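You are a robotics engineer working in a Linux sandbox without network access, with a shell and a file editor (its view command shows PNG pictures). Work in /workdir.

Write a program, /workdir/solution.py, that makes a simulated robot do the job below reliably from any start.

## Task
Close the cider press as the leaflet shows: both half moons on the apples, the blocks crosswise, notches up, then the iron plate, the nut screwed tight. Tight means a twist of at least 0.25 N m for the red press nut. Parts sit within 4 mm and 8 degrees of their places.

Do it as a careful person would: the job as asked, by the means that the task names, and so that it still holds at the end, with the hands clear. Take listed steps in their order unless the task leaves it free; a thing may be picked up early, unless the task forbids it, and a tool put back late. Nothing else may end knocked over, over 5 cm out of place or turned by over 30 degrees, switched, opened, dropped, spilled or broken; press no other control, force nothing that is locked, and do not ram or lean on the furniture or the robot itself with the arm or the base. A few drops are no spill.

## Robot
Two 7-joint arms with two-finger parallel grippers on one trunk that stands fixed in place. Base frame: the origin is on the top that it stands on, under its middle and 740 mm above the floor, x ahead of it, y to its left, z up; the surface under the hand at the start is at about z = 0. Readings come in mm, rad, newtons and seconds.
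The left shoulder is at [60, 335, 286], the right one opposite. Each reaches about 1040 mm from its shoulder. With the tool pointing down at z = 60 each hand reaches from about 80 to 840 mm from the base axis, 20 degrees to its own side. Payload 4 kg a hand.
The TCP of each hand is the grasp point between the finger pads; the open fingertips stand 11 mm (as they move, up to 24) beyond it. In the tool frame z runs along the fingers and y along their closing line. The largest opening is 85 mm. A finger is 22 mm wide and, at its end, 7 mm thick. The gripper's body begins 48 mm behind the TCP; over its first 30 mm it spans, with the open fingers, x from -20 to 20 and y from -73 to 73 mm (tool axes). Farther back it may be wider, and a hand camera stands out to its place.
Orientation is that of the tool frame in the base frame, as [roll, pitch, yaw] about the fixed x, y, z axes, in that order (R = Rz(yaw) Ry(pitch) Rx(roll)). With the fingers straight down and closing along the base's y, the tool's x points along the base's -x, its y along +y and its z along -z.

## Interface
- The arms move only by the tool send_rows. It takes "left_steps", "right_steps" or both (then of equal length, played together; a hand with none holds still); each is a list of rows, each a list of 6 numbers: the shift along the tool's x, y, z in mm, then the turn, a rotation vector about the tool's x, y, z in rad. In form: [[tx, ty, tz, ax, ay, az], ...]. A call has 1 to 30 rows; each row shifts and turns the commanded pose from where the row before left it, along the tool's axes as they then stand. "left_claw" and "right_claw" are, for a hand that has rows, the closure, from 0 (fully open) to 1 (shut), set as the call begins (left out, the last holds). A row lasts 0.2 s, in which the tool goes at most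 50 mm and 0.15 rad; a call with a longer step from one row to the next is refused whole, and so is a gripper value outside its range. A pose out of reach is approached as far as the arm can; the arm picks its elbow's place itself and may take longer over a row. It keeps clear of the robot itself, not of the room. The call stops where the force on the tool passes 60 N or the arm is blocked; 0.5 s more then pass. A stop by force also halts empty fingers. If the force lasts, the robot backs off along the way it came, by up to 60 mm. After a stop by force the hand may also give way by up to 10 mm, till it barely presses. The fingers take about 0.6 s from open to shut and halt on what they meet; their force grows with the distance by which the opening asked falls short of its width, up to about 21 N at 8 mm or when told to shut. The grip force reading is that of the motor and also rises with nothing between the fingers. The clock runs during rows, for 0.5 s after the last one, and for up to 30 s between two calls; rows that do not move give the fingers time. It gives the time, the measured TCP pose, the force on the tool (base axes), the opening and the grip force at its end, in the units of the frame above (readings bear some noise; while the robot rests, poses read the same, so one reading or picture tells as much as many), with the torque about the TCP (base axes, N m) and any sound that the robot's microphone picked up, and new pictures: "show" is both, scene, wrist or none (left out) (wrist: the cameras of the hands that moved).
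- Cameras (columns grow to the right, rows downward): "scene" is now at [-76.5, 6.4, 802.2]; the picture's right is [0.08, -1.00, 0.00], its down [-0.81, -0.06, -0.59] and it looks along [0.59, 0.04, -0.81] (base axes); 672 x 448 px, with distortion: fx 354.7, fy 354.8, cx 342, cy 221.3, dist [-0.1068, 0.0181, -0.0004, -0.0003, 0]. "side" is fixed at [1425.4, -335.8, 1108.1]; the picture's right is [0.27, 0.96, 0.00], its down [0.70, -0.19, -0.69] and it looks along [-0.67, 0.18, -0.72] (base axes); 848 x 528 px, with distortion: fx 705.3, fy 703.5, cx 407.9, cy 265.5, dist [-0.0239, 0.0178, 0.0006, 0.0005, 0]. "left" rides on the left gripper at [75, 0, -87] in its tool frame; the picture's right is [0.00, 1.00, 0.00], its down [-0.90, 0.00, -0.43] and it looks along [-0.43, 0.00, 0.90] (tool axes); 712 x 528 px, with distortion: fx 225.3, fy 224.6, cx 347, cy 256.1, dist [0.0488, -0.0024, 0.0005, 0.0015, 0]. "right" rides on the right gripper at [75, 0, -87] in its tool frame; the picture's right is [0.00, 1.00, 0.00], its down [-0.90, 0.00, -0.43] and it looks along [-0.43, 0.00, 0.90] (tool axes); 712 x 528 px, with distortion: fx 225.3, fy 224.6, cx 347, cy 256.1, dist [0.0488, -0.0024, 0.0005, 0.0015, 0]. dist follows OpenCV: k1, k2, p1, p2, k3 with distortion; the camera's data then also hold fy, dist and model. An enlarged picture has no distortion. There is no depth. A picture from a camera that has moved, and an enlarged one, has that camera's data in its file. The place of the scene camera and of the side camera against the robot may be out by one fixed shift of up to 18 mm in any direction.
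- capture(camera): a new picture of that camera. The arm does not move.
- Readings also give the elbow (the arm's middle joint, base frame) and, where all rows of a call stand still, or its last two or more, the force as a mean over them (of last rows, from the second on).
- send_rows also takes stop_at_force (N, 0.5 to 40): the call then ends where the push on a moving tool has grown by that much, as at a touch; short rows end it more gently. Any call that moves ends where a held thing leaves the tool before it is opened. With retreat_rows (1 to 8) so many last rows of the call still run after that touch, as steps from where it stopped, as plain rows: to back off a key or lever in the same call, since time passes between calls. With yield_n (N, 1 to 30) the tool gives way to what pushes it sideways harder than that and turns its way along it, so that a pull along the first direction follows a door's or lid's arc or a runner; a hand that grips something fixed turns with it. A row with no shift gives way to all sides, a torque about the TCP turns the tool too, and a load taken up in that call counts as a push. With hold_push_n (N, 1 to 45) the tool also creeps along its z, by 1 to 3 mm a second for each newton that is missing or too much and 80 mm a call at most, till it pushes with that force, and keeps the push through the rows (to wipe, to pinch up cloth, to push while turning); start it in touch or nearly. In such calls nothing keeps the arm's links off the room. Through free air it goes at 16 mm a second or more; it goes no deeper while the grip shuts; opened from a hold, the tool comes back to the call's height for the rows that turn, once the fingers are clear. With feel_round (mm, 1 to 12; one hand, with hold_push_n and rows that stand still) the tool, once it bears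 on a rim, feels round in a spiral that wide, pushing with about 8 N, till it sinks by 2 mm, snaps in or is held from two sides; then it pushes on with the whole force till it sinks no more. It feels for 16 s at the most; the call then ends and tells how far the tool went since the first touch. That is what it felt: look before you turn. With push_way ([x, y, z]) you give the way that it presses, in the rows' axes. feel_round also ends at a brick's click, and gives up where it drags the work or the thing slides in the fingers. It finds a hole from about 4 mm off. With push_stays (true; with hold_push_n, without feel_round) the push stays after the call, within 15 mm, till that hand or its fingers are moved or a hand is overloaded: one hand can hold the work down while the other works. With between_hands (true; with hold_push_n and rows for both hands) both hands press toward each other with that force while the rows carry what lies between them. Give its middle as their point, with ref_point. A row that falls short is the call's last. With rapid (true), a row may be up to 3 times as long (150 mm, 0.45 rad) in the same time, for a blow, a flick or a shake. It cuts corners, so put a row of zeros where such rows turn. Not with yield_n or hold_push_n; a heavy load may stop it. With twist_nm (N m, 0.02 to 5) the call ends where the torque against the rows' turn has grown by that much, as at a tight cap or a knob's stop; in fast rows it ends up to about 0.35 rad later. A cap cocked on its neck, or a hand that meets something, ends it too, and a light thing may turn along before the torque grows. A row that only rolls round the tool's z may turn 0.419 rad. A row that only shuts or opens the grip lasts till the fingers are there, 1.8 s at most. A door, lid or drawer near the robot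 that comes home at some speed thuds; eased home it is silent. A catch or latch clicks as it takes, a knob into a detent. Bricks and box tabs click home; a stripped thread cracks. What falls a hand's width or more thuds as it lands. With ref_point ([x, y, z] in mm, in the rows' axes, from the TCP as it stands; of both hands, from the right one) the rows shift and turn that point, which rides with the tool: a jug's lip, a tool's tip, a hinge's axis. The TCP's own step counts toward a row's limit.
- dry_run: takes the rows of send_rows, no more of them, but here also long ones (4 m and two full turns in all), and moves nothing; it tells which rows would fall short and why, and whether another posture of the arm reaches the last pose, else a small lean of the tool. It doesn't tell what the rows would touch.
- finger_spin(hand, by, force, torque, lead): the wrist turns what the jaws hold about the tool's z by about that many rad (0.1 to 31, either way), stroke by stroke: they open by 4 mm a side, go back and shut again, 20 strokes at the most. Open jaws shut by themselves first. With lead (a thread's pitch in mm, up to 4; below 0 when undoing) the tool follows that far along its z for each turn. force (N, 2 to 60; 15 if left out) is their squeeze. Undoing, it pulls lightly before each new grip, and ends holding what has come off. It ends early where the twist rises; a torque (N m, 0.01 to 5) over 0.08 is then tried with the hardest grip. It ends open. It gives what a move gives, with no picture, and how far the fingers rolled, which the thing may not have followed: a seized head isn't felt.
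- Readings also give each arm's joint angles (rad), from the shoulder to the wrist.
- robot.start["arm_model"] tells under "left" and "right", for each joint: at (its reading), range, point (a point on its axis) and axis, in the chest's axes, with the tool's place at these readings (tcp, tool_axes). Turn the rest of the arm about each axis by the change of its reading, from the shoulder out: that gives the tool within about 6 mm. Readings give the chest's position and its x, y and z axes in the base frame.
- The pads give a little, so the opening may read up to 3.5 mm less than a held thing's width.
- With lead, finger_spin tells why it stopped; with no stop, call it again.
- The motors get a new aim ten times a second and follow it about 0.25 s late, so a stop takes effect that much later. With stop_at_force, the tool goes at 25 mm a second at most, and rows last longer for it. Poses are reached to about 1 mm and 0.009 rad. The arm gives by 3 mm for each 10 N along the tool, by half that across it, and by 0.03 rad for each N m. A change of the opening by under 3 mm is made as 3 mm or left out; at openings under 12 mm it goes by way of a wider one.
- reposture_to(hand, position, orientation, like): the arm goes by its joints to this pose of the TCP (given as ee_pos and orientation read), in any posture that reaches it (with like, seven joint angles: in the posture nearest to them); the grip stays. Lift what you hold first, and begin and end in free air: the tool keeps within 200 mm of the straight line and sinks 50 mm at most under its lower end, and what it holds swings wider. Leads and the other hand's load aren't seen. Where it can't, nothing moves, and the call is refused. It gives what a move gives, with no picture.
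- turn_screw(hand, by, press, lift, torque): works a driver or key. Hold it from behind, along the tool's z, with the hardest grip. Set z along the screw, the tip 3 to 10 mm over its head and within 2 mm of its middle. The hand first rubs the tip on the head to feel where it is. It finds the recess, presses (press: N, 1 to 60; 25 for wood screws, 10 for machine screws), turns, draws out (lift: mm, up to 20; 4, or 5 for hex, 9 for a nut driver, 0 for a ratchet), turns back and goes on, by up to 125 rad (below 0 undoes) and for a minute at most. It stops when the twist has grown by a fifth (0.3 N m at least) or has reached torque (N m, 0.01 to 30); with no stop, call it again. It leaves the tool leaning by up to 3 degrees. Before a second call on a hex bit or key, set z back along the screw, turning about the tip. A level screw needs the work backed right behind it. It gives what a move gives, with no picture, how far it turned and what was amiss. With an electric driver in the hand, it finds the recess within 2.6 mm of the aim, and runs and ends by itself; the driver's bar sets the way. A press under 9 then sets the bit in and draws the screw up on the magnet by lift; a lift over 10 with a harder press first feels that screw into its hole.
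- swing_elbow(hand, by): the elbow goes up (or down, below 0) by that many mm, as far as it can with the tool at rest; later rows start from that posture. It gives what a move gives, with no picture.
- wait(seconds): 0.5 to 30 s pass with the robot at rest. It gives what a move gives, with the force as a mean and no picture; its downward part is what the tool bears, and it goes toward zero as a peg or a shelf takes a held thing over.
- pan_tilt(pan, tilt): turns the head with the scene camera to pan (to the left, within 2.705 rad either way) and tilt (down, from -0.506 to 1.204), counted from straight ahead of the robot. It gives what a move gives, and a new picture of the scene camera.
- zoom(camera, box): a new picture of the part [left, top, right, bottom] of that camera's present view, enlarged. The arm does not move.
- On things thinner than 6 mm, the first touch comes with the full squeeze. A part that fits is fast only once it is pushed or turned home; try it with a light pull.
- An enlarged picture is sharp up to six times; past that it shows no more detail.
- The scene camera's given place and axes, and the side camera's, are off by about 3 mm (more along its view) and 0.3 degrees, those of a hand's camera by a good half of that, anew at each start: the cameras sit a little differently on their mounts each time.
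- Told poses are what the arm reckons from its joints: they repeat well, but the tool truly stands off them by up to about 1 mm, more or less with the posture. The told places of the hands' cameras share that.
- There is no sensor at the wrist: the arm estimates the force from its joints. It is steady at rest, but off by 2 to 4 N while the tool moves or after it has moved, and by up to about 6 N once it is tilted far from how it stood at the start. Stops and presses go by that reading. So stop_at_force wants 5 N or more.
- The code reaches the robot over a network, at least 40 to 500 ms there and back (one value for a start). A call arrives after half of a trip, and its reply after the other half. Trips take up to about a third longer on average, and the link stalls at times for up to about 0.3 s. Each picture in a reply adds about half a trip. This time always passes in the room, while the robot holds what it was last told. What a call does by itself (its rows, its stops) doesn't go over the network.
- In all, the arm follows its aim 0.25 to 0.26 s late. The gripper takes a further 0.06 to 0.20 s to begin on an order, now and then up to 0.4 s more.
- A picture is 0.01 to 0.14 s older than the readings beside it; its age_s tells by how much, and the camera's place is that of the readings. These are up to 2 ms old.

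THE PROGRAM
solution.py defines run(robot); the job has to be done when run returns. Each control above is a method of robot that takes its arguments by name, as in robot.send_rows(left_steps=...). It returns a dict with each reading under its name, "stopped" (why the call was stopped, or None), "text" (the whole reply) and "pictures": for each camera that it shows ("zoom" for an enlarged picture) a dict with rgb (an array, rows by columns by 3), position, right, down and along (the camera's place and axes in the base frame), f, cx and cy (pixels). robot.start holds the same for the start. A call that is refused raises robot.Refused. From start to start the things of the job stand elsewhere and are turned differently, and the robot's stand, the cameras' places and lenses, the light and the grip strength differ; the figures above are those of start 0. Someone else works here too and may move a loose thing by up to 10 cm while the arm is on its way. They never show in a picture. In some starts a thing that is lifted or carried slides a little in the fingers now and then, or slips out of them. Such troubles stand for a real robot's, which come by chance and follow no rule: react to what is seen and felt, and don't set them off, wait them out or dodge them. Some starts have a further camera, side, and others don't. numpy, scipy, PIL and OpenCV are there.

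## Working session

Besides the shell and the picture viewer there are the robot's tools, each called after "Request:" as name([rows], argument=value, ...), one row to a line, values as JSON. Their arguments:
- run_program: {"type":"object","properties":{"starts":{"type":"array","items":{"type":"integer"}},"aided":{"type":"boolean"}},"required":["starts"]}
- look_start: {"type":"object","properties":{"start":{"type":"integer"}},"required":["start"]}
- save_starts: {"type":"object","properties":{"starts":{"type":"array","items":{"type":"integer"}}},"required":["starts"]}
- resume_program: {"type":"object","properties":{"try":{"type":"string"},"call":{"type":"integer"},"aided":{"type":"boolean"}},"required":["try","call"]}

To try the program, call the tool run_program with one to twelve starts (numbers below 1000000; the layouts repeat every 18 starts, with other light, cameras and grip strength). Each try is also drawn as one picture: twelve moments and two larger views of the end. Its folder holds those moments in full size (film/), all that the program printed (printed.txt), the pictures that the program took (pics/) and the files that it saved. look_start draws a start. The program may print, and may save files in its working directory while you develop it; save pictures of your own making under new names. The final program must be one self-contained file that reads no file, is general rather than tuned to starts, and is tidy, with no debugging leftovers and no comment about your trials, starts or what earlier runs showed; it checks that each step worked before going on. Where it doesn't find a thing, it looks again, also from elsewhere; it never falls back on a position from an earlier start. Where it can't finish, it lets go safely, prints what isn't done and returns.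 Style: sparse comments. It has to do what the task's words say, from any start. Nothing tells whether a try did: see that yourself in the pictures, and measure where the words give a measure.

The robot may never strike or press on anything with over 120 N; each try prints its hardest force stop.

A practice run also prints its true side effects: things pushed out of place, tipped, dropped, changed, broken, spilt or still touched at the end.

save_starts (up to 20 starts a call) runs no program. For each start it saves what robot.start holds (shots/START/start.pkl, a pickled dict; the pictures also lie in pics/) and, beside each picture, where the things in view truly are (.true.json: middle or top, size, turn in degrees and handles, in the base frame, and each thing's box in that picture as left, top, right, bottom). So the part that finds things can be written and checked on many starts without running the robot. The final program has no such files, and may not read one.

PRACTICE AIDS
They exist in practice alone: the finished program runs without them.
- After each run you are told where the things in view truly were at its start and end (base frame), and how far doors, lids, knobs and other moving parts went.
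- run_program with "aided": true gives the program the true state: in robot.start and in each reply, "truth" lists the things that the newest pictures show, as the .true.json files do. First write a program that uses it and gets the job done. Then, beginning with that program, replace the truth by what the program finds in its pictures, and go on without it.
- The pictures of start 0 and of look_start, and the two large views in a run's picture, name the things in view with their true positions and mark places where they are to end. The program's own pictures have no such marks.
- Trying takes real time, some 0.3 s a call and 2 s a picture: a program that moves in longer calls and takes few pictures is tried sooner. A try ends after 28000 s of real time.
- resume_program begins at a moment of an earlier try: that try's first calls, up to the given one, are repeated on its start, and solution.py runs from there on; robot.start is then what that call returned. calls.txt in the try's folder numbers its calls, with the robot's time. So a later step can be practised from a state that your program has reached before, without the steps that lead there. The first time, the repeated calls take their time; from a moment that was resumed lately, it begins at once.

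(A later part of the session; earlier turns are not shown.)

```bash
cd /workdir && ls && wc -l src/*.py && cat mk && cat devlog.py && ls runs | tail -20
```

```text
aided.py
collect.py
dev.py
devlog.py
exp1.py
explib.py
kin.py
mk
mont.py
none.py
pics
pk.py
py
rect.py
runs
shots
solution.py
src
start0
t1.py
t2.py
t3.py
t4.py
tmp
truthlib.py
  157 src/a_base.py
  215 src/b_shapes.py
  148 src/c_vision.py
  308 src/d_motion.py
  218 src/e_plan.py
  190 src/f_find.py
  465 src/g_job.py
 1701 total
#!/bin/bash
cd /workdir; cat src/[a-y]_*.py devlog.py ${1:-none.py} > solution.py
import pickle
np.set_printoptions(precision=2,suppress=True,linewidth=200)
_n=[0]; _clock=[None]
def log(*a):
    out=[]
    for x in a:
        if isinstance(x,np.ndarray) and x.shape==(4,4): out.append('<%.1f %.1f %.1f | %.1f %.1f %.1f>'%(*x[:3,3],*np.degrees(rotvec(x))))
        elif isinstance(x,(float,np.floating)): out.append('%.2f'%x)
        else: out.append(str(x))
    with open('log.txt','a') as f: f.write(('%.0f '%_clock[0]['time_s'] if _clock[0] else '')+' '.join(out)+'\n')
def shot(v,items,tag,keep=True):
    _n[0]+=1; name='s%03d_%s'%(_n[0],tag)
    im=v.rgb[...,::-1].copy()
    for k,(shape,where) in enumerate(items):
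        p,t=v.edges(shape,where,[b for b in items if b[1] is not where])
        for u in v.project(apply(where,p)): cv2.circle(im,(int(u[0]*16),int(u[1]*16)),14,((0,255,0),(255,255,0),(255,0,255))[k%3],-1,cv2.LINE_AA,4)
    cv2.putText(im,name,(5,18),0,.6,(255,255,255),2)
    cv2.imwrite(name+'.jpg',im)
    if keep:
        pickle.dump(dict(jpg=cv2.imencode('.jpg',v.rgb,[1,96])[1],position=v.eye,right=v.camera[:3,0],down=v.camera[:3,1],along=v.camera[:3,2],f=v.focal[0],fy=v.focal[1],cx=v.centre[0],cy=v.centre[1],
          screens=[(getattr(s,'gap',None),w) for s,w in v.screens],items=[([k for k in SHAPES if SHAPES[k] is s][0],w) for s,w in items]),open(name+'.pkl','wb'))
_hs=hand
def hand(gap):
    s=_hs(gap); s.gap=gap; return s
003_start8
004_start8
005_start4
005_start8
006_start0
006_start1
006_start10
006_start12
006_start13
006_start2
006_start5
006_start6
007_start9
008_start9
009_start9
010_start9
011_start9
012_start9
013_start9
014_start3
```

```bash
cd /workdir && cat src/a_base.py src/b_shapes.py src/c_vision.py
```

```text
"""Close the cider press: half moons, three crossed layers of blocks, iron plate, nut.

Lengths are in mm, poses are 4x4 matrices in the robot's base frame.
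"""
import functools
import itertools

import cv2
import numpy as np
from scipy.spatial import ConvexHull
from scipy.spatial.transform import Rotation

HANDS = ("left", "right")
UP = np.array([0.0, 0.0, 1.0])


class Trouble(Exception):
    """A step did not work out."""


# ---------------------------------------------------------------- poses

def unit(v):
    v = np.asarray(v, float)
    return v / np.maximum(np.linalg.norm(v, axis=-1, keepdims=True), 1e-9)


def pose(rot=None, at=(0, 0, 0)):
    m = np.eye(4)
    if rot is not None:
        m[:3, :3] = rot
    m[:3, 3] = at
    return m


def shift(x=0.0, y=0.0, z=0.0):
    return pose(at=(x, y, z))


def turn(axis, degrees):
    return pose(Rotation.from_euler(axis, degrees, degrees=True).as_matrix())


def inv(m):
    return pose(m[:3, :3].T, -m[:3, :3].T @ m[:3, 3])


def apply(m, points):
    return np.asarray(points, float) @ m[:3, :3].T + m[:3, 3]


def rotvec(m):
    return Rotation.from_matrix(m[:3, :3]).as_rotvec()


def nudged(m, step):
    """m shifted by step[:3] and turned about its own origin by step[3:], in the outer axes."""
    return pose(Rotation.from_rotvec(step[3:]).as_matrix() @ m[:3, :3], m[:3, 3] + step[:3])


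def apart(a, b):
    """Distance and angle in degrees between two poses."""
    return np.linalg.norm(a[:3, 3] - b[:3, 3]), np.degrees(np.linalg.norm(rotvec(inv(a) @ b)))


def heading(m, axis=0):
    return np.degrees(np.arctan2(m[1, axis], m[0, axis]))


def tilt(m):
    return np.degrees(np.arccos(np.clip(m[2, 2], -1, 1)))


def wrap(degrees, period=360.0):
    return (degrees + period / 2) % period - period / 2


def tool_down(head, lean=0.0):
    """Fingers down, camera side facing `head`, the wrist leaning `lean` degrees that way."""
    return turn("z", head) @ turn("y", lean) @ turn("x", 180)


# ---------------------------------------------------------------- kinematics

class Chain:
    """A seven-joint arm with a shoulder, an elbow and a wrist."""

    def __init__(self, model, chest):
        self.low, self.high = np.array(model["range"]).T
        self.points = apply(chest, model["point"])
        self.axes = unit(model["axis"]) @ chest[:3, :3].T
        axes = Rotation.from_matrix(np.array(model["tool_axes"]).T).as_matrix()
        self.tool = chest @ pose(axes, model["tcp"])
        self.tool, self.points, self.axes = (v[0] for v in self.forward(-np.array([model["at"]])))
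        self.sign = np.sign(self.axes[:, 1] + self.axes[:, 2])
        self.shoulder = self.points[1]
        self.upper, self.fore, self.hand = np.diff([*self.points[[1, 3, 5], 2], self.tool[2, 3]])

    def forward(self, q):
        """Tool poses, joint points and joint axes for rows of joint angles."""
        rot, at = np.tile(np.eye(3), (len(q), 1, 1)), np.zeros((len(q), 3))
        points, axes = [], []
        for j, (point, axis) in enumerate(zip(self.points, self.axes)):
            points.append(rot @ point + at)
            axes.append(rot @ axis)
            rot = rot @ Rotation.from_rotvec(q[:, j, None] * axis).as_matrix()
            at = points[-1] - rot @ point
        out = np.tile(np.eye(4), (len(q), 1, 1))
        out[:, :3, :3], out[:, :3, 3] = rot, at
        return out @ self.tool, np.stack(points, 1), np.stack(axes, 1)

    def follow(self, q, goal, steps=4):
        """Joint angles near q that reach the goal pose, and whether they do."""
        for _ in range(steps + 1):
            tool, points, axes = self.forward(q)
            spin = Rotation.from_matrix(goal[:3, :3] @ tool[:, :3, :3].transpose(0, 2, 1))
            miss = np.hstack([(goal[:3, 3] - tool[:, :3, 3]) / 300, spin.as_rotvec()])
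            there = np.abs(miss).max(1) < 1e-3
            if there.all():
                break
            jac = np.dstack([np.cross(axes, tool[:, None, :3, 3] - points) / 300, axes])
            normal = jac.transpose(0, 2, 1) @ jac + 1e-4 * np.eye(6)
            q = q + np.clip((jac @ np.linalg.solve(normal, miss[..., None]))[..., 0], -0.4, 0.4)
        return q, there

    def slack(self, q):
        """How far the nearest joint is from its end."""
        return np.minimum(q - self.low, self.high - q).min(-1)

    def postures(self, goal, swings=np.radians(np.arange(-80, 81, 10))):
        """Postures with a raised elbow that put the tool at the goal."""
        line = goal[:3, 3] - self.hand * goal[:3, 2] - self.shoulder
        span = np.linalg.norm(line)
        if not 260 < span < self.upper + self.fore - 2:
            return np.zeros((0, 7))
        line = line / span
        along = (span ** 2 + self.upper ** 2 - self.fore ** 2) / (2 * span)
        top = unit(UP - line * line[2])
        out = np.cos(swings)[:, None] * top + np.sin(swings)[:, None] * np.cross(line, top)
        elbow = along * line + np.sqrt(self.upper ** 2 - along ** 2) * out
        hinge = np.cross(out, line)
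        upper, fore = (np.dstack([np.cross(hinge, z), hinge, z])
                       for z in (unit(elbow), unit(span * line - elbow)))
        bend = np.arccos((upper[:, :, 2] * fore[:, :, 2]).sum(1))[:, None]
        wrist = fore.transpose(0, 2, 1) @ goal[:3, :3] @ self.tool[:3, :3].T
        q = np.vstack([np.hstack([a, bend, b]) for a in self.ball(upper) for b in self.ball(wrist)])
        q, there = self.follow(wrap(q * self.sign, 2 * np.pi), goal)
        return q[there & (self.slack(q) > 0)]

    @staticmethod
    def ball(rot):
        """Both sets of z, y, z angles of the rotations."""
        angles = np.c_[np.arctan2(rot[:, 1, 2], rot[:, 0, 2]), np.arccos(np.clip(rot[:, 2, 2], -1, 1)),
                       np.arctan2(rot[:, 2, 1], -rot[:, 2, 0])]
        return angles, angles * (1, -1, 1) + (np.pi, 0, np.pi)


# ---------------------------------------------------------------- shapes

def box(x, y, z):
    return np.array(list(itertools.product(x, y, z)), float)


def ring(radius, z, x=0.0, count=24):
    a = np.linspace(0, 2 * np.pi, count, endpoint=False)
    return np.c_[x + radius * np.cos(a), radius * np.sin(a), np.full(count, float(z))]


def drum(radius, z0, z1, x=0.0, count=24):
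    return np.vstack([ring(radius, z0, x, count), ring(radius, z1, x, count)])


def level(outline, z):
    return np.c_[outline, np.full(len(outline), float(z))]


class Shape:
    """A body made of convex solids, with the edges that a picture can show of it."""

    def __init__(self, spacing=2.5):
        self.spacing = spacing
        self.hulls, self.rods = [], []
        self.points, self.tangents = np.zeros((0, 3)), np.zeros((0, 3))
        self.skin = np.zeros((0, 3))

    def middle(self):
        return (self.skin.min(0) + self.skin.max(0)) / 2

    def solid(self, corners, grain=7.0):
        hull = ConvexHull(corners)
        planes = np.unique(hull.equations.round(4), axis=0)
        self.hulls.append((planes, corners[hull.vertices]))
        if grain:
            skin = [corners[hull.vertices]]
            for a, b, c in corners[hull.simplices]:
                n = int(max(map(np.linalg.norm, (a - b, b - c, c - a))) / grain) + 1
                i, j = np.triu_indices(n + 1)
                skin.append((np.outer(i, a) + np.outer(j - i, b) + np.outer(n - j, c)) / n)
            skin = np.vstack(skin)
            first = np.unique((skin / grain).round(), axis=0, return_index=True)[1]
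            self.skin = np.vstack([self.skin, corners[hull.vertices], skin[first]])

    def edge(self, line, closed=False):
        line = np.array([*line, line[0]] if closed else line, float)
        for a, b in zip(line, line[1:]):
            n = max(1, int(np.linalg.norm(b - a) / self.spacing))
            self.points = np.vstack([self.points, a + np.outer((np.arange(n) + 0.5) / n, b - a)])
            self.tangents = np.vstack([self.tangents, np.tile(unit(b - a), (n, 1))])

    def circle(self, radius, z, x=0.0):
        rim = ring(radius, z, x, int(2 * np.pi * radius / self.spacing) + 4)
        self.points = np.vstack([self.points, rim])
        self.tangents = np.vstack([self.tangents, unit(np.cross(UP, rim - (x, 0, z)))])

    def prism(self, bottom, top, foot=True, upright=True):
        self.solid(np.vstack([bottom, top]))
        self.edge(top, closed=True)
        if foot:
            self.edge(bottom, closed=True)
        if upright:
            for pair in zip(bottom, top):
                self.edge(pair)

    def rod(self, a, b, radius):
        a, b = np.array(a, float), np.array(b, float)
        n = int(np.linalg.norm(b - a) / self.spacing)
        self.rods.append((a + np.outer((np.arange(n) + 0.5) / n, b - a), unit(b - a), radius))

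    def edges(self, eye):
        """Edge points and their directions, with the outlines of round parts as seen from eye."""
        points, tangents = [self.points], [self.tangents]
        for axis, way, radius in self.rods:
            aside = radius * unit(np.cross(way, eye - axis))
            points += [axis + aside, axis - aside]
            tangents.append(np.tile(way, (2 * len(axis), 1)))
        return np.vstack(points), np.vstack(tangents)

    def contains(self, points):
        return np.any([(points @ planes[:, :3].T + planes[:, 3]).max(1) < 0 for planes, _ in self.hulls], axis=0)

    def hides(self, points, eye, margin=-0.4):
        hidden = np.zeros(len(points), bool)
        for planes, _ in self.hulls:
            far = planes[:, :3] @ eye + planes[:, 3] - margin
            if far.max() < 8:
                continue
            near = points @ planes[:, :3].T + planes[:, 3] - margin
            cross = near / np.where(np.abs(near - far) < 1e-9, 1e-9, near - far)
            enter = np.where(near > 0, np.where(far > 0, 2, cross), 0).max(1)
            leave = np.where((near <= 0) & (far > 0), cross, 1).min(1)
            hidden |= enter < leave
        return hidden


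def rectangle(x0, x1, y0, y1):
    return np.array([(x0, y0), (x1, y0), (x1, y1), (x0, y1)], float)


def block_shape():
    s = Shape()
    half = [(11.7, 12), (13.2, 8), (38.8, 8), (40.3, 12), (52, 12), (52, -12)]
    profile = [(-x, z) for x, z in half[::-1]] + half
    for y in (-12, 12):
        s.edge([(x, y, z) for x, z in profile], closed=True)
    for x, z in profile:
        s.edge([(x, -12, z), (x, 12, z)])
    s.solid(box((-52, 52), (-12, 12), (-12, 8)))
    for x in ((-52, -40.3), (-11.7, 11.7), (40.3, 52)):
        s.solid(box(x, (-12, 12), (0, 12)))
    return s


def moon_shape():
    """Origin under the centre of the arc, the round side toward +y."""
    s = Shape()
    a = np.linspace(np.arcsin(4 / 68), np.pi - np.arcsin(4 / 68), 37)
    arc = 68 * np.c_[np.cos(a), np.sin(a)]
    notch = [(-11.2, 4), (-11.2, 7.2), (-7.3, 11), (7.3, 11), (11.2, 7.2), (11.2, 4)]
    for z in (0, 12):
        s.edge(level([*arc, *notch], z), closed=True)
    for x, y in (arc[0], arc[-1], notch[0], notch[-1]):
        s.edge([(x, y, 0), (x, y, 12)])
    wing = np.array([*arc[arc[:, 0] > 11], (11.2, 4)])
    for outline in (wing, wing * (-1, 1), np.array([*arc[arc[:, 1] > 11], (-66, 11), (66, 11)])):
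        s.solid(np.vstack([level(outline, 0), level(outline, 12)]))
    knob = rectangle(-12, 12, 19, 55)
    s.prism(level(knob, 11.9), level(knob, 30.6))
    for side in (-1, 1):
        s.prism(level(rectangle(39.5, 45.5, 8, 40) * (side, 1), 11.9),
                level(rectangle(41, 45.5, 8, 40) * (side, 1), 17), upright=False)
    return s


def plate_shape():
    s = Shape()
    s.solid(drum(45, 0, 8))
    s.solid(drum(18, 4, 26))
    for radius, z in ((45, 0), (45, 8), (18, 8), (18, 26), (9, 26)):
        s.circle(radius, z)
    s.rod((0, 0, 8), (0, 0, 26), 18)
    return s


def nut_shape():
    s = Shape(2.0)
    s.solid(drum(18, 0, 24))
    for radius, z in ((18, 0), (18, 24), (8.5, 24)):
        s.circle(radius, z)
    s.rod((0, 0, 0), (0, 0, 24), 18)
    for side in (-1, 1):
        s.solid(apply(shift(z=15) @ turn("y", 90 * side), drum(4.3, 10, 45, count=8)))
        s.rod((19 * side, 0, 15), (41 * side, 0, 15), 4.3)
        s.solid(np.vstack([drum(7.8, 11.5, 18.5, 49 * side, 12), drum(3.6, 7, 23, 49 * side, 12)]))
        for radius, z in ((7.8, 11.5), (7.8, 18.5), (3.6, 23)):
            s.circle(radius, z, 49 * side)
    return s


BOARD_TOP, PULP, RIM, THREAD, SPINDLE_TOP = 12.0, 123.7, 140.0, 236.5, 257.0
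BOARD = rectangle(-345, 345, -215, 125)


def press_shape():
    """Origin on the table under the spindle, the spout toward -y, the guide ribs along x."""
    s = Shape(4.0)
    for k in range(20):
        stave = [apply(turn("z", 18 * k), level(rectangle(70, 80, -9, 9), z)) for z in (45, RIM)]
        s.prism(*stave, foot=False, upright=False)
    for side in (-1, 1):
        s.solid(box((60 * side, 70 * side), (-3, 3), (PULP, RIM)))
    s.solid(drum(70, 45, PULP))
    s.solid(drum(104, 12, 52))
    s.solid(box((-8, 8), (-132, -90), (25, 48)))
    s.solid(np.vstack([drum(8, PULP, SPINDLE_TOP - 5, count=12), ring(5, SPINDLE_TOP, count=12)]))
    s.rod((0, 0, 150), (0, 0, SPINDLE_TOP - 6), 8)
    s.circle(5, SPINDLE_TOP)
    return s


def fingertip(gap):
    """How far the fingertips stand beyond the TCP."""
    return np.interp(gap, (0, 23, 36, 47, 65, 85), (23.4, 23.1, 22.0, 20.4, 16.8, 11))


@functools.lru_cache(None)
def hand_shape(gap):
    s = Shape()
    y, tip = gap / 2, fingertip(gap)
    knuckle, elbow = np.interp(gap, (0, 24, 47, 85), (60, 65, 67, 73)), tip - 100
    for side in (-1, 1):
        mirror = np.array([1, side, 1])
        s.solid(box((-11, 11), (y, y + 6.5), (tip - 38, tip)) * mirror, 4.0)
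        s.solid(box((-7, 7), (y + 6, y + 13), (tip - 42, tip - 6.5)) * mirror, 5.0)
        s.solid(np.vstack([box((-17, 17), (y, y + 14), (tip - 38,)),
                           box((-20, 20), (5, 20), (-85,))]) * mirror)
        s.solid(np.vstack([box((-14, 14), (y + 10, y + 30), (tip - 44,)),
                           box((-14, 14), (knuckle - 25, knuckle), (elbow - 3, elbow + 12))]) * mirror)
    s.solid(np.vstack([box((-16, 16), (-22, 22), (-49,)), box((-16, 16), (-42, 42), (-80, -102))]))
    s.solid(drum(39, -200, -100, count=16), 10.0)
    s.solid(box((-55, -30), (-18, 18), (-121, -83)))
    lens = [(64, -94), (87, -83), (98, -105), (76, -116)]
    for outline, half in ((lens, 14), ([(37, -127), (37, -116), (72, -102), (75, -112)], 8)):
        s.solid(np.array([(x, side * half, z) for x, z in outline for side in (-1, 1)], float))
    s.solid(box((30, 77), (-47, 47), (-169, -138)), 10.0)
    return s


SHAPES = {"moon": moon_shape(), "block": block_shape(), "plate": plate_shape(), "nut": nut_shape(),
          "press": press_shape()}


# ---------------------------------------------------------------- seeing

def camera_pose(picture):
    return pose(np.array([picture[k] for k in ("right", "down", "along")]).T, picture["position"])


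def lens_matrix(picture):
    return np.array([[picture["f"], 0, picture["cx"]], [0, picture.get("fy", picture["f"]), picture["cy"]], UP])


class View:
    """A picture without distortion, with its camera's pose and what hides things in it."""

    def __init__(self, picture, offset=(0, 0, 0), screens=()):
        self.camera = shift(*offset) @ camera_pose(picture)
        lens = lens_matrix(picture)
        self.focal, self.centre = np.diag(lens)[:2], lens[:2, 2]
        self.screens = list(screens)
        rgb = picture["rgb"]
        if "dist" in picture:
            rgb = cv2.undistort(rgb, lens, np.array(picture["dist"], float))
        self.rgb = rgb
        self.size = np.array(rgb.shape[1::-1])
        r, g, b = cv2.split(np.log(cv2.GaussianBlur(rgb.astype(np.float32), (0, 0), 0.9) + 14))
        self.tone = cv2.merge([0.4 * r + 0.45 * g + 0.15 * b, 2.2 * (r - g), 0.9 * (g - b)])

    @property
    def eye(self):
        return self.camera[:3, 3]

    def project(self, points):
        local = (points - self.eye) @ self.camera[:3, :3]
        return local[..., :2] / np.maximum(local[..., 2:], 1.0) * self.focal + self.centre

    def ground(self, pixels, z):
        """Where the rays through these pixels come down to the height z."""
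        flat = (np.asarray(pixels, float) - self.centre) / self.focal
        rays = np.concatenate([flat, np.ones_like(flat[..., :1])], -1) @ self.camera[:3, :3].T
        return self.eye + rays * (z - self.eye[2]) / np.minimum(rays[..., 2:], -1e-3)

    def scale(self, point):
        """Pixels for each mm at a point."""
        return self.focal[0] / max((point - self.eye) @ self.camera[:3, 2], 1.0)

    def sees(self, points, others=()):
        pixels = self.project(points)
        seen = ((pixels > 4) & (pixels < self.size - 5)).all(1)
        for shape, where in (*self.screens, *others):
            back = inv(where)
            seen[seen] = ~shape.hides(apply(back, points[seen]), apply(back, self.eye), 1.0)
        return seen

    def edges(self, shape, where, others=()):
        """The edge points of a shape that show, in its own frame, and their directions."""
        eye = apply(inv(where), self.eye)
        points, tangents = shape.edges(eye)
        across = np.linalg.norm(np.cross(tangents, unit(points - eye)), axis=1) > 0.25
        shown = across & ~shape.hides(points, eye) & self.sees(apply(where, points), others)
        return points[shown], tangents[shown]

    def normals(self, points, tangents):
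        pixels = self.project(points)
        along = unit(self.project(points + tangents) - pixels)
        return pixels, np.stack([-along[..., 1], along[..., 0]], -1)

    def steps(self, pixels, normals, reach):
        """Offsets across each edge, and how sharp a step in tone the picture has at them."""
        pitch = max(0.5, reach / 14)
        offsets = np.arange(-17, 18) * pitch
        along = normals[:, None, None, ::-1] * (1, -1) * np.linspace(-2, 2, 5)[:, None] * max(1, pitch)
        grid = pixels[:, None, None] + normals[:, None, None] * offsets[:, None, None] + along
        grid = grid.reshape(len(pixels), -1, 2).astype(np.float32)
        tone = cv2.remap(self.tone, grid, None, cv2.INTER_LINEAR, borderMode=cv2.BORDER_REPLICATE)
        tone = tone.reshape(len(pixels), len(offsets), 5, 3).mean(2)
        return offsets[2:-2], np.linalg.norm(tone[:, 4:] + tone[:, 3:-1] - tone[:, 1:-3] - tone[:, :-4], axis=2) / 2


class Match:
    """The steps in tone that one picture has near the edges of a shape."""

    def __init__(self, view, shape, where, reach, others=()):
        self.view = view
        self.local, tangents = view.edges(shape, where, others)
        self.count = len(self.local)
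        if not self.count:
            return
        points = apply(where, self.local)
        self.pixels, self.normals = view.normals(points, tangents @ where[:3, :3].T)
        self.scale = view.scale(points.mean(0))
        offsets, step = view.steps(self.pixels, self.normals, reach * self.scale)
        before, here, after = step[:, :-2], step[:, 1:-1], step[:, 2:]
        peak = (here > before) & (here >= after)
        top = 0.5 * (before - after) / np.minimum(before - 2 * here + after, -1e-6)
        self.offsets = (offsets[1:-1] + np.where(peak, top, 0) * (offsets[1] - offsets[0])) / self.scale
        self.strength = peak * here ** 2 / (here ** 2 + 0.06 ** 2 + 0.15 * step.max(1, keepdims=True) ** 2)

    def moved(self, where):
        """How far each edge point has gone across its edge at another pose, in mm."""
        return ((self.view.project(apply(where, self.local)) - self.pixels) * self.normals).sum(1) / self.scale

    def misses(self, where, width):
        """For each edge point the way to the step that suits it best, and how much that counts."""
        miss = self.offsets - self.moved(where)[:, None]
        weight = self.strength / (1 + (miss / width) ** 2) ** 2
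        best = np.arange(self.count), weight.argmax(1)
        return miss[best], weight[best]

    def slopes(self, where):
        base = self.moved(where)
        steps = np.diag([0.1, 0.1, 0.1, 0.002, 0.002, 0.002])
        return np.stack([(self.moved(nudged(where, s)) - base) / s.sum() for s in steps], 1)


class Fit:
    """A fitted pose. share: how much of the edges was found, in the direction with the least;
    evidence: the edge points found less those missed."""

    def __init__(self, where, matches=()):
        self.where, self.share, self.evidence = where, 0.0, -np.inf
        if matches:
            weights = np.concatenate([m.misses(where, max(0.8, 1.5 / m.scale))[1] for m in matches])
            normals = np.vstack([m.normals for m in matches])
            spread = np.linalg.solve(normals.T @ normals + np.eye(2), normals.T * weights @ normals)
            self.share, self.evidence = np.linalg.eigvals(spread).real.min(), (weights - 0.3).sum()


def surest(fits):
    return max(fits, key=lambda f: f.evidence)


def fit(shape, start, views, play, reaches=(5, 3, 1.5, 1), others=(), axes=np.eye(3)):
    """Fit a shape's edges to pictures. play: how far the pose may be off, in mm and degrees
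    along and about the axes."""
    basis = np.kron(np.eye(2), axes) * np.r_[play[:3], np.radians(play[3:])]
    where, gone = start, np.zeros(6)
    for reach in reaches:
        matches = [m for m in (Match(v, shape, where, reach, others) for v in views) if m.count]
        if sum(m.count for m in matches) < 25:
            return Fit(where)
        slopes = np.vstack([m.slopes(where) for m in matches]) @ basis
        for width in np.array([0.9, 0.6, 0.45, 0.35, 0.3]) * reach:
            miss, weight = map(np.concatenate, zip(*(m.misses(where, width) for m in matches)))
            trust = slopes.T * weight / (20 * width ** 2)
            step = np.linalg.solve(trust @ slopes + np.eye(6), trust @ miss - gone)
            where, gone = nudged(where, basis @ step), gone + step
    return Fit(where, matches)
```

```bash
cd /workdir && cat src/d_motion.py src/e_plan.py
```

```text
# ---------------------------------------------------------------- moving

def wedge_shape():
    """The room behind the board that is left to the leaflet."""
    s = Shape()
    s.solid(np.vstack([box((-620, 60), (130, 520), (0,)), box((-620, 60), (260, 520), (275,))]), 0)
    return s


def board_shape():
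    s = Shape(8.0)
    s.solid(np.vstack([level(BOARD, -20), level(BOARD, BOARD_TOP)]), 0)
    s.edge(level(BOARD, BOARD_TOP), closed=True)
    return s


def unknown_shape():
    """The room that the things of the job may take up before they have been found."""
    s = Shape()
    s.solid(box((150, 1200), (-900, 900), (0, 275)), 0)
    return s


SHAPES.update(leaflet=wedge_shape(), board=board_shape(), unknown=unknown_shape())


def hand(gap):
    return hand_shape(int(round(gap)))


class Room:
    """The solids that a move has to keep clear of."""

    FAR = 30.0

    def __init__(self, bodies):
        self.solids = []
        for shape, where in bodies:
            for planes, corners in shape.hulls:
                normals, corners = planes[:, :3] @ where[:3, :3].T, apply(where, corners)
                self.solids.append((normals.T, planes[:, 3] - normals @ where[:3, 3],
                                    corners.min(0), corners.max(0)))

    def clearance(self, points, radius=0.0):
        """The least distance of the points from the table and the solids, at most FAR."""
        least = min(self.FAR + radius, points[:, 2].min())
        low, high = points.min(0), points.max(0)
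        for normals, offsets, a, b in self.solids:
            pad = max(least, 0)
            if (low < b + pad).all() and (high > a - pad).all():
                near = points[points[:, 2] < b[2] + pad]
                near = near[((near > a - pad) & (near < b + pad)).all(1)]
                if len(near):
                    least = min(least, (near @ normals + offsets).max(1).min())
        return least - radius


def between(a, b, shift_step, turn_step):
    """Poses from a (left out) to b in steps no longer than these mm and rad."""
    step = np.r_[b[:3, 3] - a[:3, 3], rotvec(b @ inv(a))]
    n = int(max(np.linalg.norm(step[:3]) / shift_step, np.linalg.norm(step[3:]) / turn_step)) + 1
    return [nudged(a, step * k / n) for k in range(1, n + 1)]


def link_points(joints, tool):
    """Points along the arm from above the shoulder to the back of the hand."""
    line = [0.5 * (joints[1] + joints[3]), joints[3], joints[5], apply(tool, (0, 0, -215))]
    return np.vstack([np.linspace(a, b, n) for a, b, n in zip(line, line[1:], (5, 8, 4))])


class Arm:
    """One arm with its gripper and camera."""

    LINK, MARGIN = 50.0, 20.0
    CAMERA = np.array([75.0, 0.0, -88.0])

    def __init__(self, name, robot, readings):
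        self.name, self.robot, self.readings = name, robot, readings
        chest = pose(np.array(readings["chest axes"]).T, readings["chest position"])
        self.chain = Chain(readings["arm_model"][name], chest)
        self.side = np.sign(self.chain.shoulder[1])
        self.camera_offset = np.zeros(3)
        self.other = None
        self.grip = None
        self.parked = self.calibrated = False

    def call(self, control, **arguments):
        reply = getattr(self.robot, control)(**arguments)
        self.readings.update(reply)
        return reply

    def read(self, what):
        return np.array(self.readings[f"{self.name}_{what}"], float)

    @property
    def tool(self):
        return pose(Rotation.from_euler("xyz", self.read("orientation")).as_matrix(), self.read("ee_pos"))

    @property
    def gap(self):
        return float(self.read("finger_gap"))

    @property
    def joints(self):
        return self.read("joint angles")

    def holds(self, grip):
        return -4.5 < self.gap - grip.width < 2.5

    def outline(self):
        return link_points(self.chain.forward(self.joints[None])[1][0], self.tool)

    # -- planning

    def posture(self, goal):
        """The most comfortable posture at a pose, and its strain; None if there is none."""
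        q = self.chain.postures(goal)
        q = q[(np.abs(q[:, 2]) < 1.9) & (np.abs(q[:, 4]) < 2.2) & (q[:, 5] > 0.1)]
        if not len(q):
            return None, np.inf
        elbow = self.chain.forward(q)[1][:, 3, 2]
        slack = self.chain.slack(q * (1, 1, 1, 0, 1, 1, 1) + (0, 0, 0, 1, 0, 0, 0))
        bend = np.minimum(q[:, 3] - 0.2, self.chain.high[3] - q[:, 3])
        strain = ((elbow.max() - elbow) / 60 + 12 * np.maximum(0.35 - slack, 0)
                  + 6 * np.maximum(0.3 - bend, 0) + 0.1 * np.abs(q[:, 2]) + 2 * np.maximum(0.15 - q[:, 1], 0))
        strain[(slack < 0.1) | (bend < 0.05) | (elbow < 330)] = np.inf
        best = strain.argmin()
        return (q[best] if np.isfinite(strain[best]) else None), strain[best]

    def skin(self, gap=None):
        """Points on the hand and on what it holds, in the tool frame."""
        points = hand(self.gap if gap is None else gap).skin
        if self.grip is None:
            return points
        return np.vstack([points, apply(inv(self.grip.tool), SHAPES[self.grip.kind].skin)])

    def spans(self, goal):
        wrist = goal[:3, 3] - self.chain.hand * goal[:3, 2]
        return 260 < np.linalg.norm(wrist - self.chain.shoulder) < self.chain.upper + self.chain.fore - 4

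    def arm_clearance(self, q, room, parked=False):
        tools, joints, _ = self.chain.forward(q)
        links = np.vstack([link_points(j, t) for j, t in zip(joints, tools)])
        hands = np.vstack([apply(t, [(0, 0, -40), (30, 0, -110)]) for t in tools])
        other = np.vstack([self.other.outline(), apply(self.other.tool, [(0, 0, -40), (30, 0, -110)])])
        bases = [(*arm.chain.shoulder[:2], z) for arm in (self, self.other) for z in (50, 150, 250, 300)]
        mast = [(-60, 0, z) for z in range(50, 900, 80)]
        ours = np.vstack([links, hands])
        theirs = np.vstack([bases, mast] if parked else [bases, mast, other])
        body = np.linalg.norm(ours[:, None] - theirs, axis=2).min() - 150
        return min(room.clearance(links, self.LINK), body)

    def passage(self, start, end, room, margin, skin):
        """Tool poses along a straight joint move; None if it isn't clear."""
        q = np.linspace(start, end, int(np.abs(end - start).max() / 0.03) + 2)
        if self.arm_clearance(q[::-3], room) < min(10, self.arm_clearance(q[[0, -1]], room) - 3):
            return None
        tools = self.chain.forward(q)[0]
        for stride in (8, 1):
            for k in range(0, len(tools), 6 * stride):
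                points = np.vstack([apply(t, skin) for t in tools[k:k + 6 * stride:stride]])
                if room.clearance(points) < margin:
                    return None
        return list(tools)

    def climbs(self, tool, q, room, skin):
        """Ways from a pose up into free air, the shortest first: the tool poses and the last posture."""
        margin = min(10, room.clearance(apply(tool, skin)) - 3)
        inward = unit((self.chain.shoulder - tool[:3, 3]) * (1, 1, 0))
        ways, poses = [], [tool]
        for k in range(18):
            if k in (0, 1, 3, 5, 8, 12, 17) and room.clearance(apply(poses[-1], skin)) > self.MARGIN:
                ways.append((list(poses), q))
            for step in (UP, UP + 0.5 * inward, 0.4 * UP + inward, UP - 0.5 * inward, -tool[:3, 2]):
                higher = shift(*20 * step) @ poses[-1]
                up, there = self.chain.follow(q[None], higher, 6)
                if there[0] and self.chain.slack(up)[0] > 0.04 and room.clearance(apply(higher, skin)) > margin:
                    q = up[0]
                    poses.append(higher)
                    break
            else:
                break
        return ways

    def route(self, goal, room, gap=None):
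        """Tool poses that lead to the goal clear of everything; None if no way is found."""
        end, _ = self.posture(goal)
        if end is None:
            return None
        skin = self.skin() if gap is None else np.vstack([self.skin(), self.skin(gap)])
        ways = itertools.product(self.climbs(self.tool, self.joints, room, skin), self.climbs(goal, end, room, skin))
        for (up, a), (down, b) in sorted(ways, key=lambda way: len(way[0][0]) + len(way[1][0])):
            across = self.passage(a, b, room, self.MARGIN, skin)
            if across is not None:
                return up + across + down[::-1]
        return None

    # -- acting

    def play(self, poses, gap=None, **options):
        """One row for each pose. Returns why the rows were stopped, if they were."""
        if gap is not None:
            options[self.name + "_claw"] = float(np.interp(gap, (0, 23.2, 33.6, 47.2, 85.2), (1, 0.73, 0.607, 0.45, 0)))
        for k in range(0, len(poses), 30):
            chunk = [self.tool, *poses[k:k + 30]]
            rows = [[*map(float, step[:3, 3]), *map(float, rotvec(step))]
                    for step in (inv(a) @ b for a, b in zip(chunk, chunk[1:]))]
            stopped = self.call("send_rows", **{self.name + "_steps": rows}, **options)["stopped"]
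            if stopped:
                return stopped
            if k + 30 < len(poses):
                poses = [*poses[:k + 30], *between(self.tool, poses[k + 30], 45, 0.14), *poses[k + 31:]]
        return None

    def straight(self, goal, step=15.0, **options):
        return self.play(between(self.tool, goal, step, 0.08) + [goal], **options)

    def settle(self, goal):
        """Go to a pose nearby and take out what the arm misses it by."""
        for _ in range(3):
            stopped = self.straight(goal)
            distance, angle = apart(self.tool, goal)
            if stopped or (distance < 0.5 and angle < 0.35):
                return stopped
        return None

    def set_gap(self, gap):
        self.play([self.tool] * 3, gap)

    def travel(self, goal, room, gap=None):
        path = self.route(goal, room, gap)
        if path is None:
            raise Trouble(f"the {self.name} arm finds no clear way")
        pace, swing = (38, 0.13) if self.grip is None else (28, 0.11)
        poses = [self.tool]
        for now, ahead in zip(path, path[1:]):
            distance, angle = apart(poses[-1], ahead)
            if distance > pace or np.radians(angle) > swing:
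                poses += between(poses[-1], now, 48, 0.145)
        poses += between(poses[-1], goal, pace / 2, swing / 2)
        stopped = self.play(poses[1:] + [goal], gap)
        log('    travel', self.name, len(poses), stopped, np.array(apart(self.tool, goal)), 'dq', self.joints - self.posture(goal)[0])
        if stopped or max(apart(self.tool, goal)) > 8:
            raise Trouble(f"the {self.name} arm did not arrive: {stopped}")

    def unwind(self):
        """Bring a twisted arm back to its easy posture, high above everything."""
        q, _ = self.posture(self.tool)
        if q is not None and np.abs(q - self.joints)[:5].max() > 1.0:
            goal = shift(z=max(0, 420 - self.tool[2, 3])) @ self.tool
            q, _ = self.posture(goal)
            if q is not None and not self.straight(goal, 30):
                try:
                    self.call("reposture_to", hand=self.name, position=goal[:3, 3].tolist(), like=q.tolist(),
                              orientation=Rotation.from_matrix(goal[:3, :3]).as_euler("xyz").tolist())
                    log('    unwound', self.name, self.joints - q)
                except self.robot.Refused as refusal:
                    print(f"The {self.name} arm keeps its posture: {refusal}")

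    def picture(self, target=None, radius=None):
        """A view from the hand's camera, enlarged round the target if one is given."""
        if target is None:
            picture = self.call("capture", camera=self.name)["pictures"][self.name]
        else:
            picture = self.call("zoom", camera=self.name, box=self.frame(target, radius))["pictures"]["zoom"]
        tool = self.tool
        return View(picture, tool[:3, :3] @ self.camera_offset, [(hand(self.gap), tool)])

    def lens(self):
        """The data of the hand's camera, and its pose on the tool."""
        picture = self.call("capture", camera=self.name)["pictures"][self.name]
        return picture, inv(self.tool) @ camera_pose(picture)

    def frame(self, target, radius):
        """The box of the camera's picture that shows so much round the target points."""
        lens, mount = self.lens
        local = apply(inv(self.tool @ mount), np.atleast_2d(target))
        flat = unit(local)
        around = np.vstack([local + radius * unit(np.cross(flat, axis)) * side
                            for axis in np.eye(3)[:2] for side in (-1, 1)])
        around[:, 2] = np.maximum(around[:, 2], 0.4 * np.linalg.norm(around, axis=1))
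        pixels = cv2.projectPoints(around, np.zeros(3), np.zeros(3), lens_matrix(lens),
                                   np.array(lens["dist"], float))[0][:, 0]
        size = np.array(lens["rgb"].shape[1::-1])
        low = np.clip(pixels.min(0), 0, size - 60)
        return [int(v) for v in (*low, *np.clip(pixels.max(0), low + 60, size))]

    def viewpoint(self, target, distance, room, leans=(0, 12, 24, 36), heads=range(-150, 151, 30)):
        """A tool pose from which the camera looks down at the target."""
        away = np.degrees(np.arctan2(*(target - self.chain.shoulder)[1::-1]))
        options = []
        for lean, toward, head in itertools.product(leans, (180, 135, 225, 90, 270, 0), heads):
            if lean or toward == 180:
                rot = turn("z", away + toward) @ turn("y", lean) @ turn("z", -away - toward) @ tool_down(away + head)
                goal = shift(*target) @ rot @ shift(*(-self.CAMERA - distance * UP))
                options.append((lean / 10 + abs(toward - 180) / 150 + apart(goal, self.tool)[1] / 120, goal))
        best = (np.inf, None)
        for cost, goal in sorted(options, key=lambda o: o[0]):
            if cost > best[0]:
                break
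            q, strain = self.posture(goal)
            if (cost + strain < best[0] and room.clearance(apply(goal, self.skin())) > 20
                    and self.arm_clearance(q[None], room, parked=True) > 15):
                best = (cost + strain, goal)
        return best[1]


# ---------------------------------------------------------------- planning grips

class Part:
    def __init__(self, kind, where):
        self.kind, self.shape, self.where = kind, SHAPES[kind], where

    @property
    def body(self):
        return self.shape, self.where

    @property
    def middle(self):
        return apply(self.where, self.shape.middle)


class Grip:
    """A way to hold a part: the tool's pose in the part's frame."""

    PAD = np.array(list(itertools.product(range(-10, 11, 2), (1,), range(-37, 0, 2))), float)

    def __init__(self, kind, tool, width):
        self.kind, self.tool, self.width = kind, tool, width
        shape = SHAPES[kind]
        pads = (self.PAD * (1, side * (width / 2 - 1.5), 1) + fingertip(width) * UP for side in (-1, 1))
        self.area = 4 * np.all([shape.contains(apply(tool, pad)) for pad in pads], axis=0).sum()
        lever = apply(tool, fingertip(width) * UP) - shape.middle
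        self.cost = 250 / max(self.area, 1) + np.linalg.norm(lever[:2]) / 80


def pinch(kind, frame, x, z, lean, width):
    """The grip with the lower corner of the fingertips at the height z of the frame."""
    tip = shift(x, 0, z + 11 * abs(np.sin(np.radians(lean))))
    return Grip(kind, frame @ tip @ tool_down(0, lean) @ shift(z=-fingertip(width)), width)


def all_grips():
    block = [(x, z, lean) for x in (-41, -36) for z in (2.5, 0, -3.5, -7) for lean in range(-60, 16, 15)]
    block += [(x, z, lean) for x in (0, 6) for z in (2.5, -6) for lean in range(-60, 1, 15)]
    grips = [pinch("block", turn("x", roll) @ turn("z", end), *how, 24)
             for roll in (0, 90, 180, 270) for end in (0, 180) for how in block]
    grips += [pinch("moon", shift(y=37) @ turn("z", head), x, 15, lean, 24)
              for head in (-90, 90) for x in (-4, 0, 4) for lean in range(-50, 31, 10)]
    grips += [pinch("plate", turn("z", head), 0, 11, lean, 36)
              for head in range(0, 360, 30) for lean in (0, -15, -30)]
    grips += [pinch("nut", turn("z", head + skew), 0, z, lean, 36)
              for head in (0, 180) for skew in (0, -22, 22) for z in (6, 10.5, 14.5) for lean in (0, -15, 15, -30)]
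    return [g for g in grips if g.area > 55]


GRIPS = all_grips()
ROLLS = {"moon": (0,), "block": (0, 90, 180, 270), "plate": (0,), "nut": (0,)}
SPINS = {"moon": (0,), "block": (0, 180), "plate": range(0, 360, 30), "nut": range(0, 360, 30)}
BACK = 75.0


def off_plumb(tool):
    return 180 - tilt(tool)


class Transfer:
    """One arm takes a part with one grip and puts it at the target."""

    def __init__(self, cost, arm, part, grip, opening, target):
        self.cost, self.arm, self.part, self.grip, self.opening, self.target = cost, arm, part, grip, opening, target


class Planner:
    """Chooses arm, part and grip among the fixed bodies and the loose parts as they lie now."""

    def __init__(self, arms, fixed, loose):
        self.arms, self.fixed, self.loose = arms, fixed, loose
        self.rooms, self.costs = {}, {}

    def room(self, without):
        if without not in self.rooms:
            self.rooms[without] = Room(self.fixed + [p.body for p in self.loose if p is not without])
        return self.rooms[without]

    def strain(self, arm, tools, room):
        """The worst strain of the arm at these poses."""
        worst = 0.0
        for tool in tools:
            key = arm.name, tool.round(1).tobytes()
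            if key not in self.costs:
                self.costs[key] = arm.posture(tool)
            q, strain = self.costs[key]
            if q is None or arm.arm_clearance(q[None], room, parked=True) < 10:
                return np.inf
            worst = max(worst, strain)
        return worst

    def taking(self, arm, part, where, grip):
        """The cost of taking a part that lies at `where`, and how wide to open for it."""
        tool, room = where @ grip.tool, self.room(part)
        if not arm.spans(tool) or room.clearance(apply(tool, hand(grip.width).skin)) < 2:
            return np.inf, None
        for play, cost in ((24, 0), (16, 0.4), (9, 1.2)):
            skin = hand(grip.width + play).skin
            clear = room.clearance(np.vstack([apply(tool, skin - back * UP) for back in (0, 15, 40, BACK)]))
            if clear > 2.5:
                cost += self.strain(arm, (tool, tool @ shift(z=-BACK), shift(z=40) @ tool), room)
                return cost + 0.2 * max(5 - clear, 0), grip.width + play
        return np.inf, None

    def leaving(self, arm, part, target, grip):
        """The cost of leaving a part at the target, and how far above it the fingers have to let go."""
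        tool, room = target @ grip.tool, self.room(part)
        if arm.spans(tool):
            skin = np.vstack([apply(tool, hand(grip.width + play).skin - back * UP)
                              for play, back in ((0, 0), (8, 0), (8, 25))])
            for drop in np.arange(0.5, 7.6 if part.kind == "block" else 2.6, 0.5):
                clear = room.clearance(skin + drop * UP)
                if clear > 1.3:
                    return 0.3 * drop + self.strain(arm, (tool, shift(z=70) @ tool), room), drop
                if clear < -8:
                    break
        return np.inf, None

    def transfer(self, places, targets, limit=np.inf, lean=62):
        """The best way to bring one of the parts, each lying at its place, to one of the targets."""
        options = []
        for (part, where), grip in itertools.product(places, GRIPS):
            if grip.kind == part.kind and off_plumb(where @ grip.tool) < 62:
                for k, target in enumerate(targets):
                    leans = np.array([off_plumb(m @ grip.tool) for m in (where, target)])
                    if leans[1] < lean:
                        options.append((grip.cost + ((leans / 35) ** 2).sum(), part, where, grip, k))
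        best, taken, left = None, {}, {}
        for (cost, part, where, grip, k), arm in itertools.product(sorted(options, key=lambda o: o[0]), self.arms):
            if cost > limit - 0.25:
                break
            if (arm, part, grip) not in taken:
                taken[arm, part, grip] = self.taking(arm, part, where, grip)
            extra, opening = taken[arm, part, grip]
            cost += extra + 0.3 * arm.parked
            if cost < limit - 0.25:
                if (arm, part.kind, grip, k) not in left:
                    left[arm, part.kind, grip, k] = self.leaving(arm, part, targets[k], grip)[0]
                cost += left[arm, part.kind, grip, k]
                if cost < limit:
                    best, limit = Transfer(cost, arm, part, grip, opening, targets[k]), cost
        return best

    def spots(self, part, board):
        """Free places on the board, the best first."""
        room, options = self.room(part), []
        for x, y in itertools.product(range(-275, 276, 25), range(-145, 56, 25)):
            at = apply(board, (x, y, BOARD_TOP))
            free = min(room.clearance(at + ring(radius, 31, count=16)) for radius in (40, 75))
            free = min([free] + [np.linalg.norm(apply(p.where, p.shape.skin) - at, axis=1).min() - 70
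                                 for p in self.loose if p is not part] + [np.hypot(x, y) - 185])
            if free > 0:
                comfort = min(abs(np.linalg.norm((at - arm.chain.shoulder)[:2]) - 500) for arm in self.arms)
                options.append((comfort / 60 - free / 10 + np.linalg.norm(at - part.middle) / 200, at))
        chosen = []
        for _, at in sorted(options, key=lambda o: o[0]):
            if all(np.linalg.norm(at - other) > 70 for other in chosen):
                chosen.append(at)
        return chosen

    @staticmethod
    def rests(part, spot, lies):
        """Poses in which the part can rest at a spot."""
        poses = [turn("z", yaw) @ lie @ shift(*-part.shape.middle) for yaw in range(0, 360, 30) for lie in lies]
        return [shift(*spot - apply(m, part.shape.skin)[:, 2].min() * UP) @ m for m in poses]

    def detour(self, part, where, spot, targets, stops, limit):
        """The first leg of the best way to the targets that lays the part down so many times."""
        if not stops:
            return self.transfer([(part, where)], targets, limit, 5 if part.kind == "nut" else 62)
        kinds = [[np.eye(4)]]
        if part.kind == "block" and tilt(where) > 50 and abs(where[2, 0]) < 0.7:
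            side = turn("x", 90 * round(np.arctan2(*where[2, 1:3]) / (np.pi / 2)))
            kinds = [[turn("y", 90), turn("y", -90)], [side]][:stops]
        best = None
        for lies in kinds:
            rests = self.rests(part, spot, lies)
            for _ in range(5 - stops):
                first = self.transfer([(part, where)], rests, limit - 2)
                if first is None:
                    break
                rests = [rest for rest in rests if rest is not first.target]
                onward = self.detour(part, first.target, spot, targets, stops - 1, limit - first.cost - 1)
                if onward is not None:
                    first.cost += onward.cost + 1
                    best, limit = first, first.cost
        return best

    def choose(self, parts, seats, board):
        """The next transfer of one of the parts toward one of the seats, and whether it ends there."""
        kind = parts[0].kind
        targets = [seat @ turn("z", spin) for seat in seats for spin in SPINS[kind]]
        best = direct = self.transfer([(p, p.where) for p in parts], targets, lean=5 if kind == "nut" else 62)
        for stops, rank in itertools.product((1, 2, 3), range(3)):
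            if best is not None and (best is not direct or best.cost < 7 or stops > 1):
                break
            for part in parts:
                for spot in self.spots(part, board)[rank:rank + 1]:
                    best = self.detour(part, part.where, spot, targets, stops, best.cost if best else np.inf) or best
        if best is None:
            raise Trouble(f"no grip brings a {kind} to its place")
        return best, best is direct

    def asides(self, part, board):
        """Lists of poses on the board for a part that is in the way, upright ones first."""
        lies = [[np.eye(4)]] + [[turn("x", roll) for roll in ROLLS[part.kind][1:]]] * (part.kind == "block")
        return [self.rests(part, spot, lie) for lie in lies for spot in self.spots(part, board)[:3]]


def layers():
    """The kind of part and the seats of each layer, in the frame of the press."""
    moons = [turn("z", side) @ shift(z=PULP) for side in (0, 180)]
    blocks = [[turn("z", 90 * k + side) @ shift(26, 0, PULP + 24 + 20 * k) @ turn("z", 90) for side in (0, 180)]
              for k in range(3)]
    return [("moon", moons), *(("block", pair) for pair in blocks),
            ("plate", [shift(z=PULP + 76)]), ("nut", [shift(z=THREAD)])]
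```

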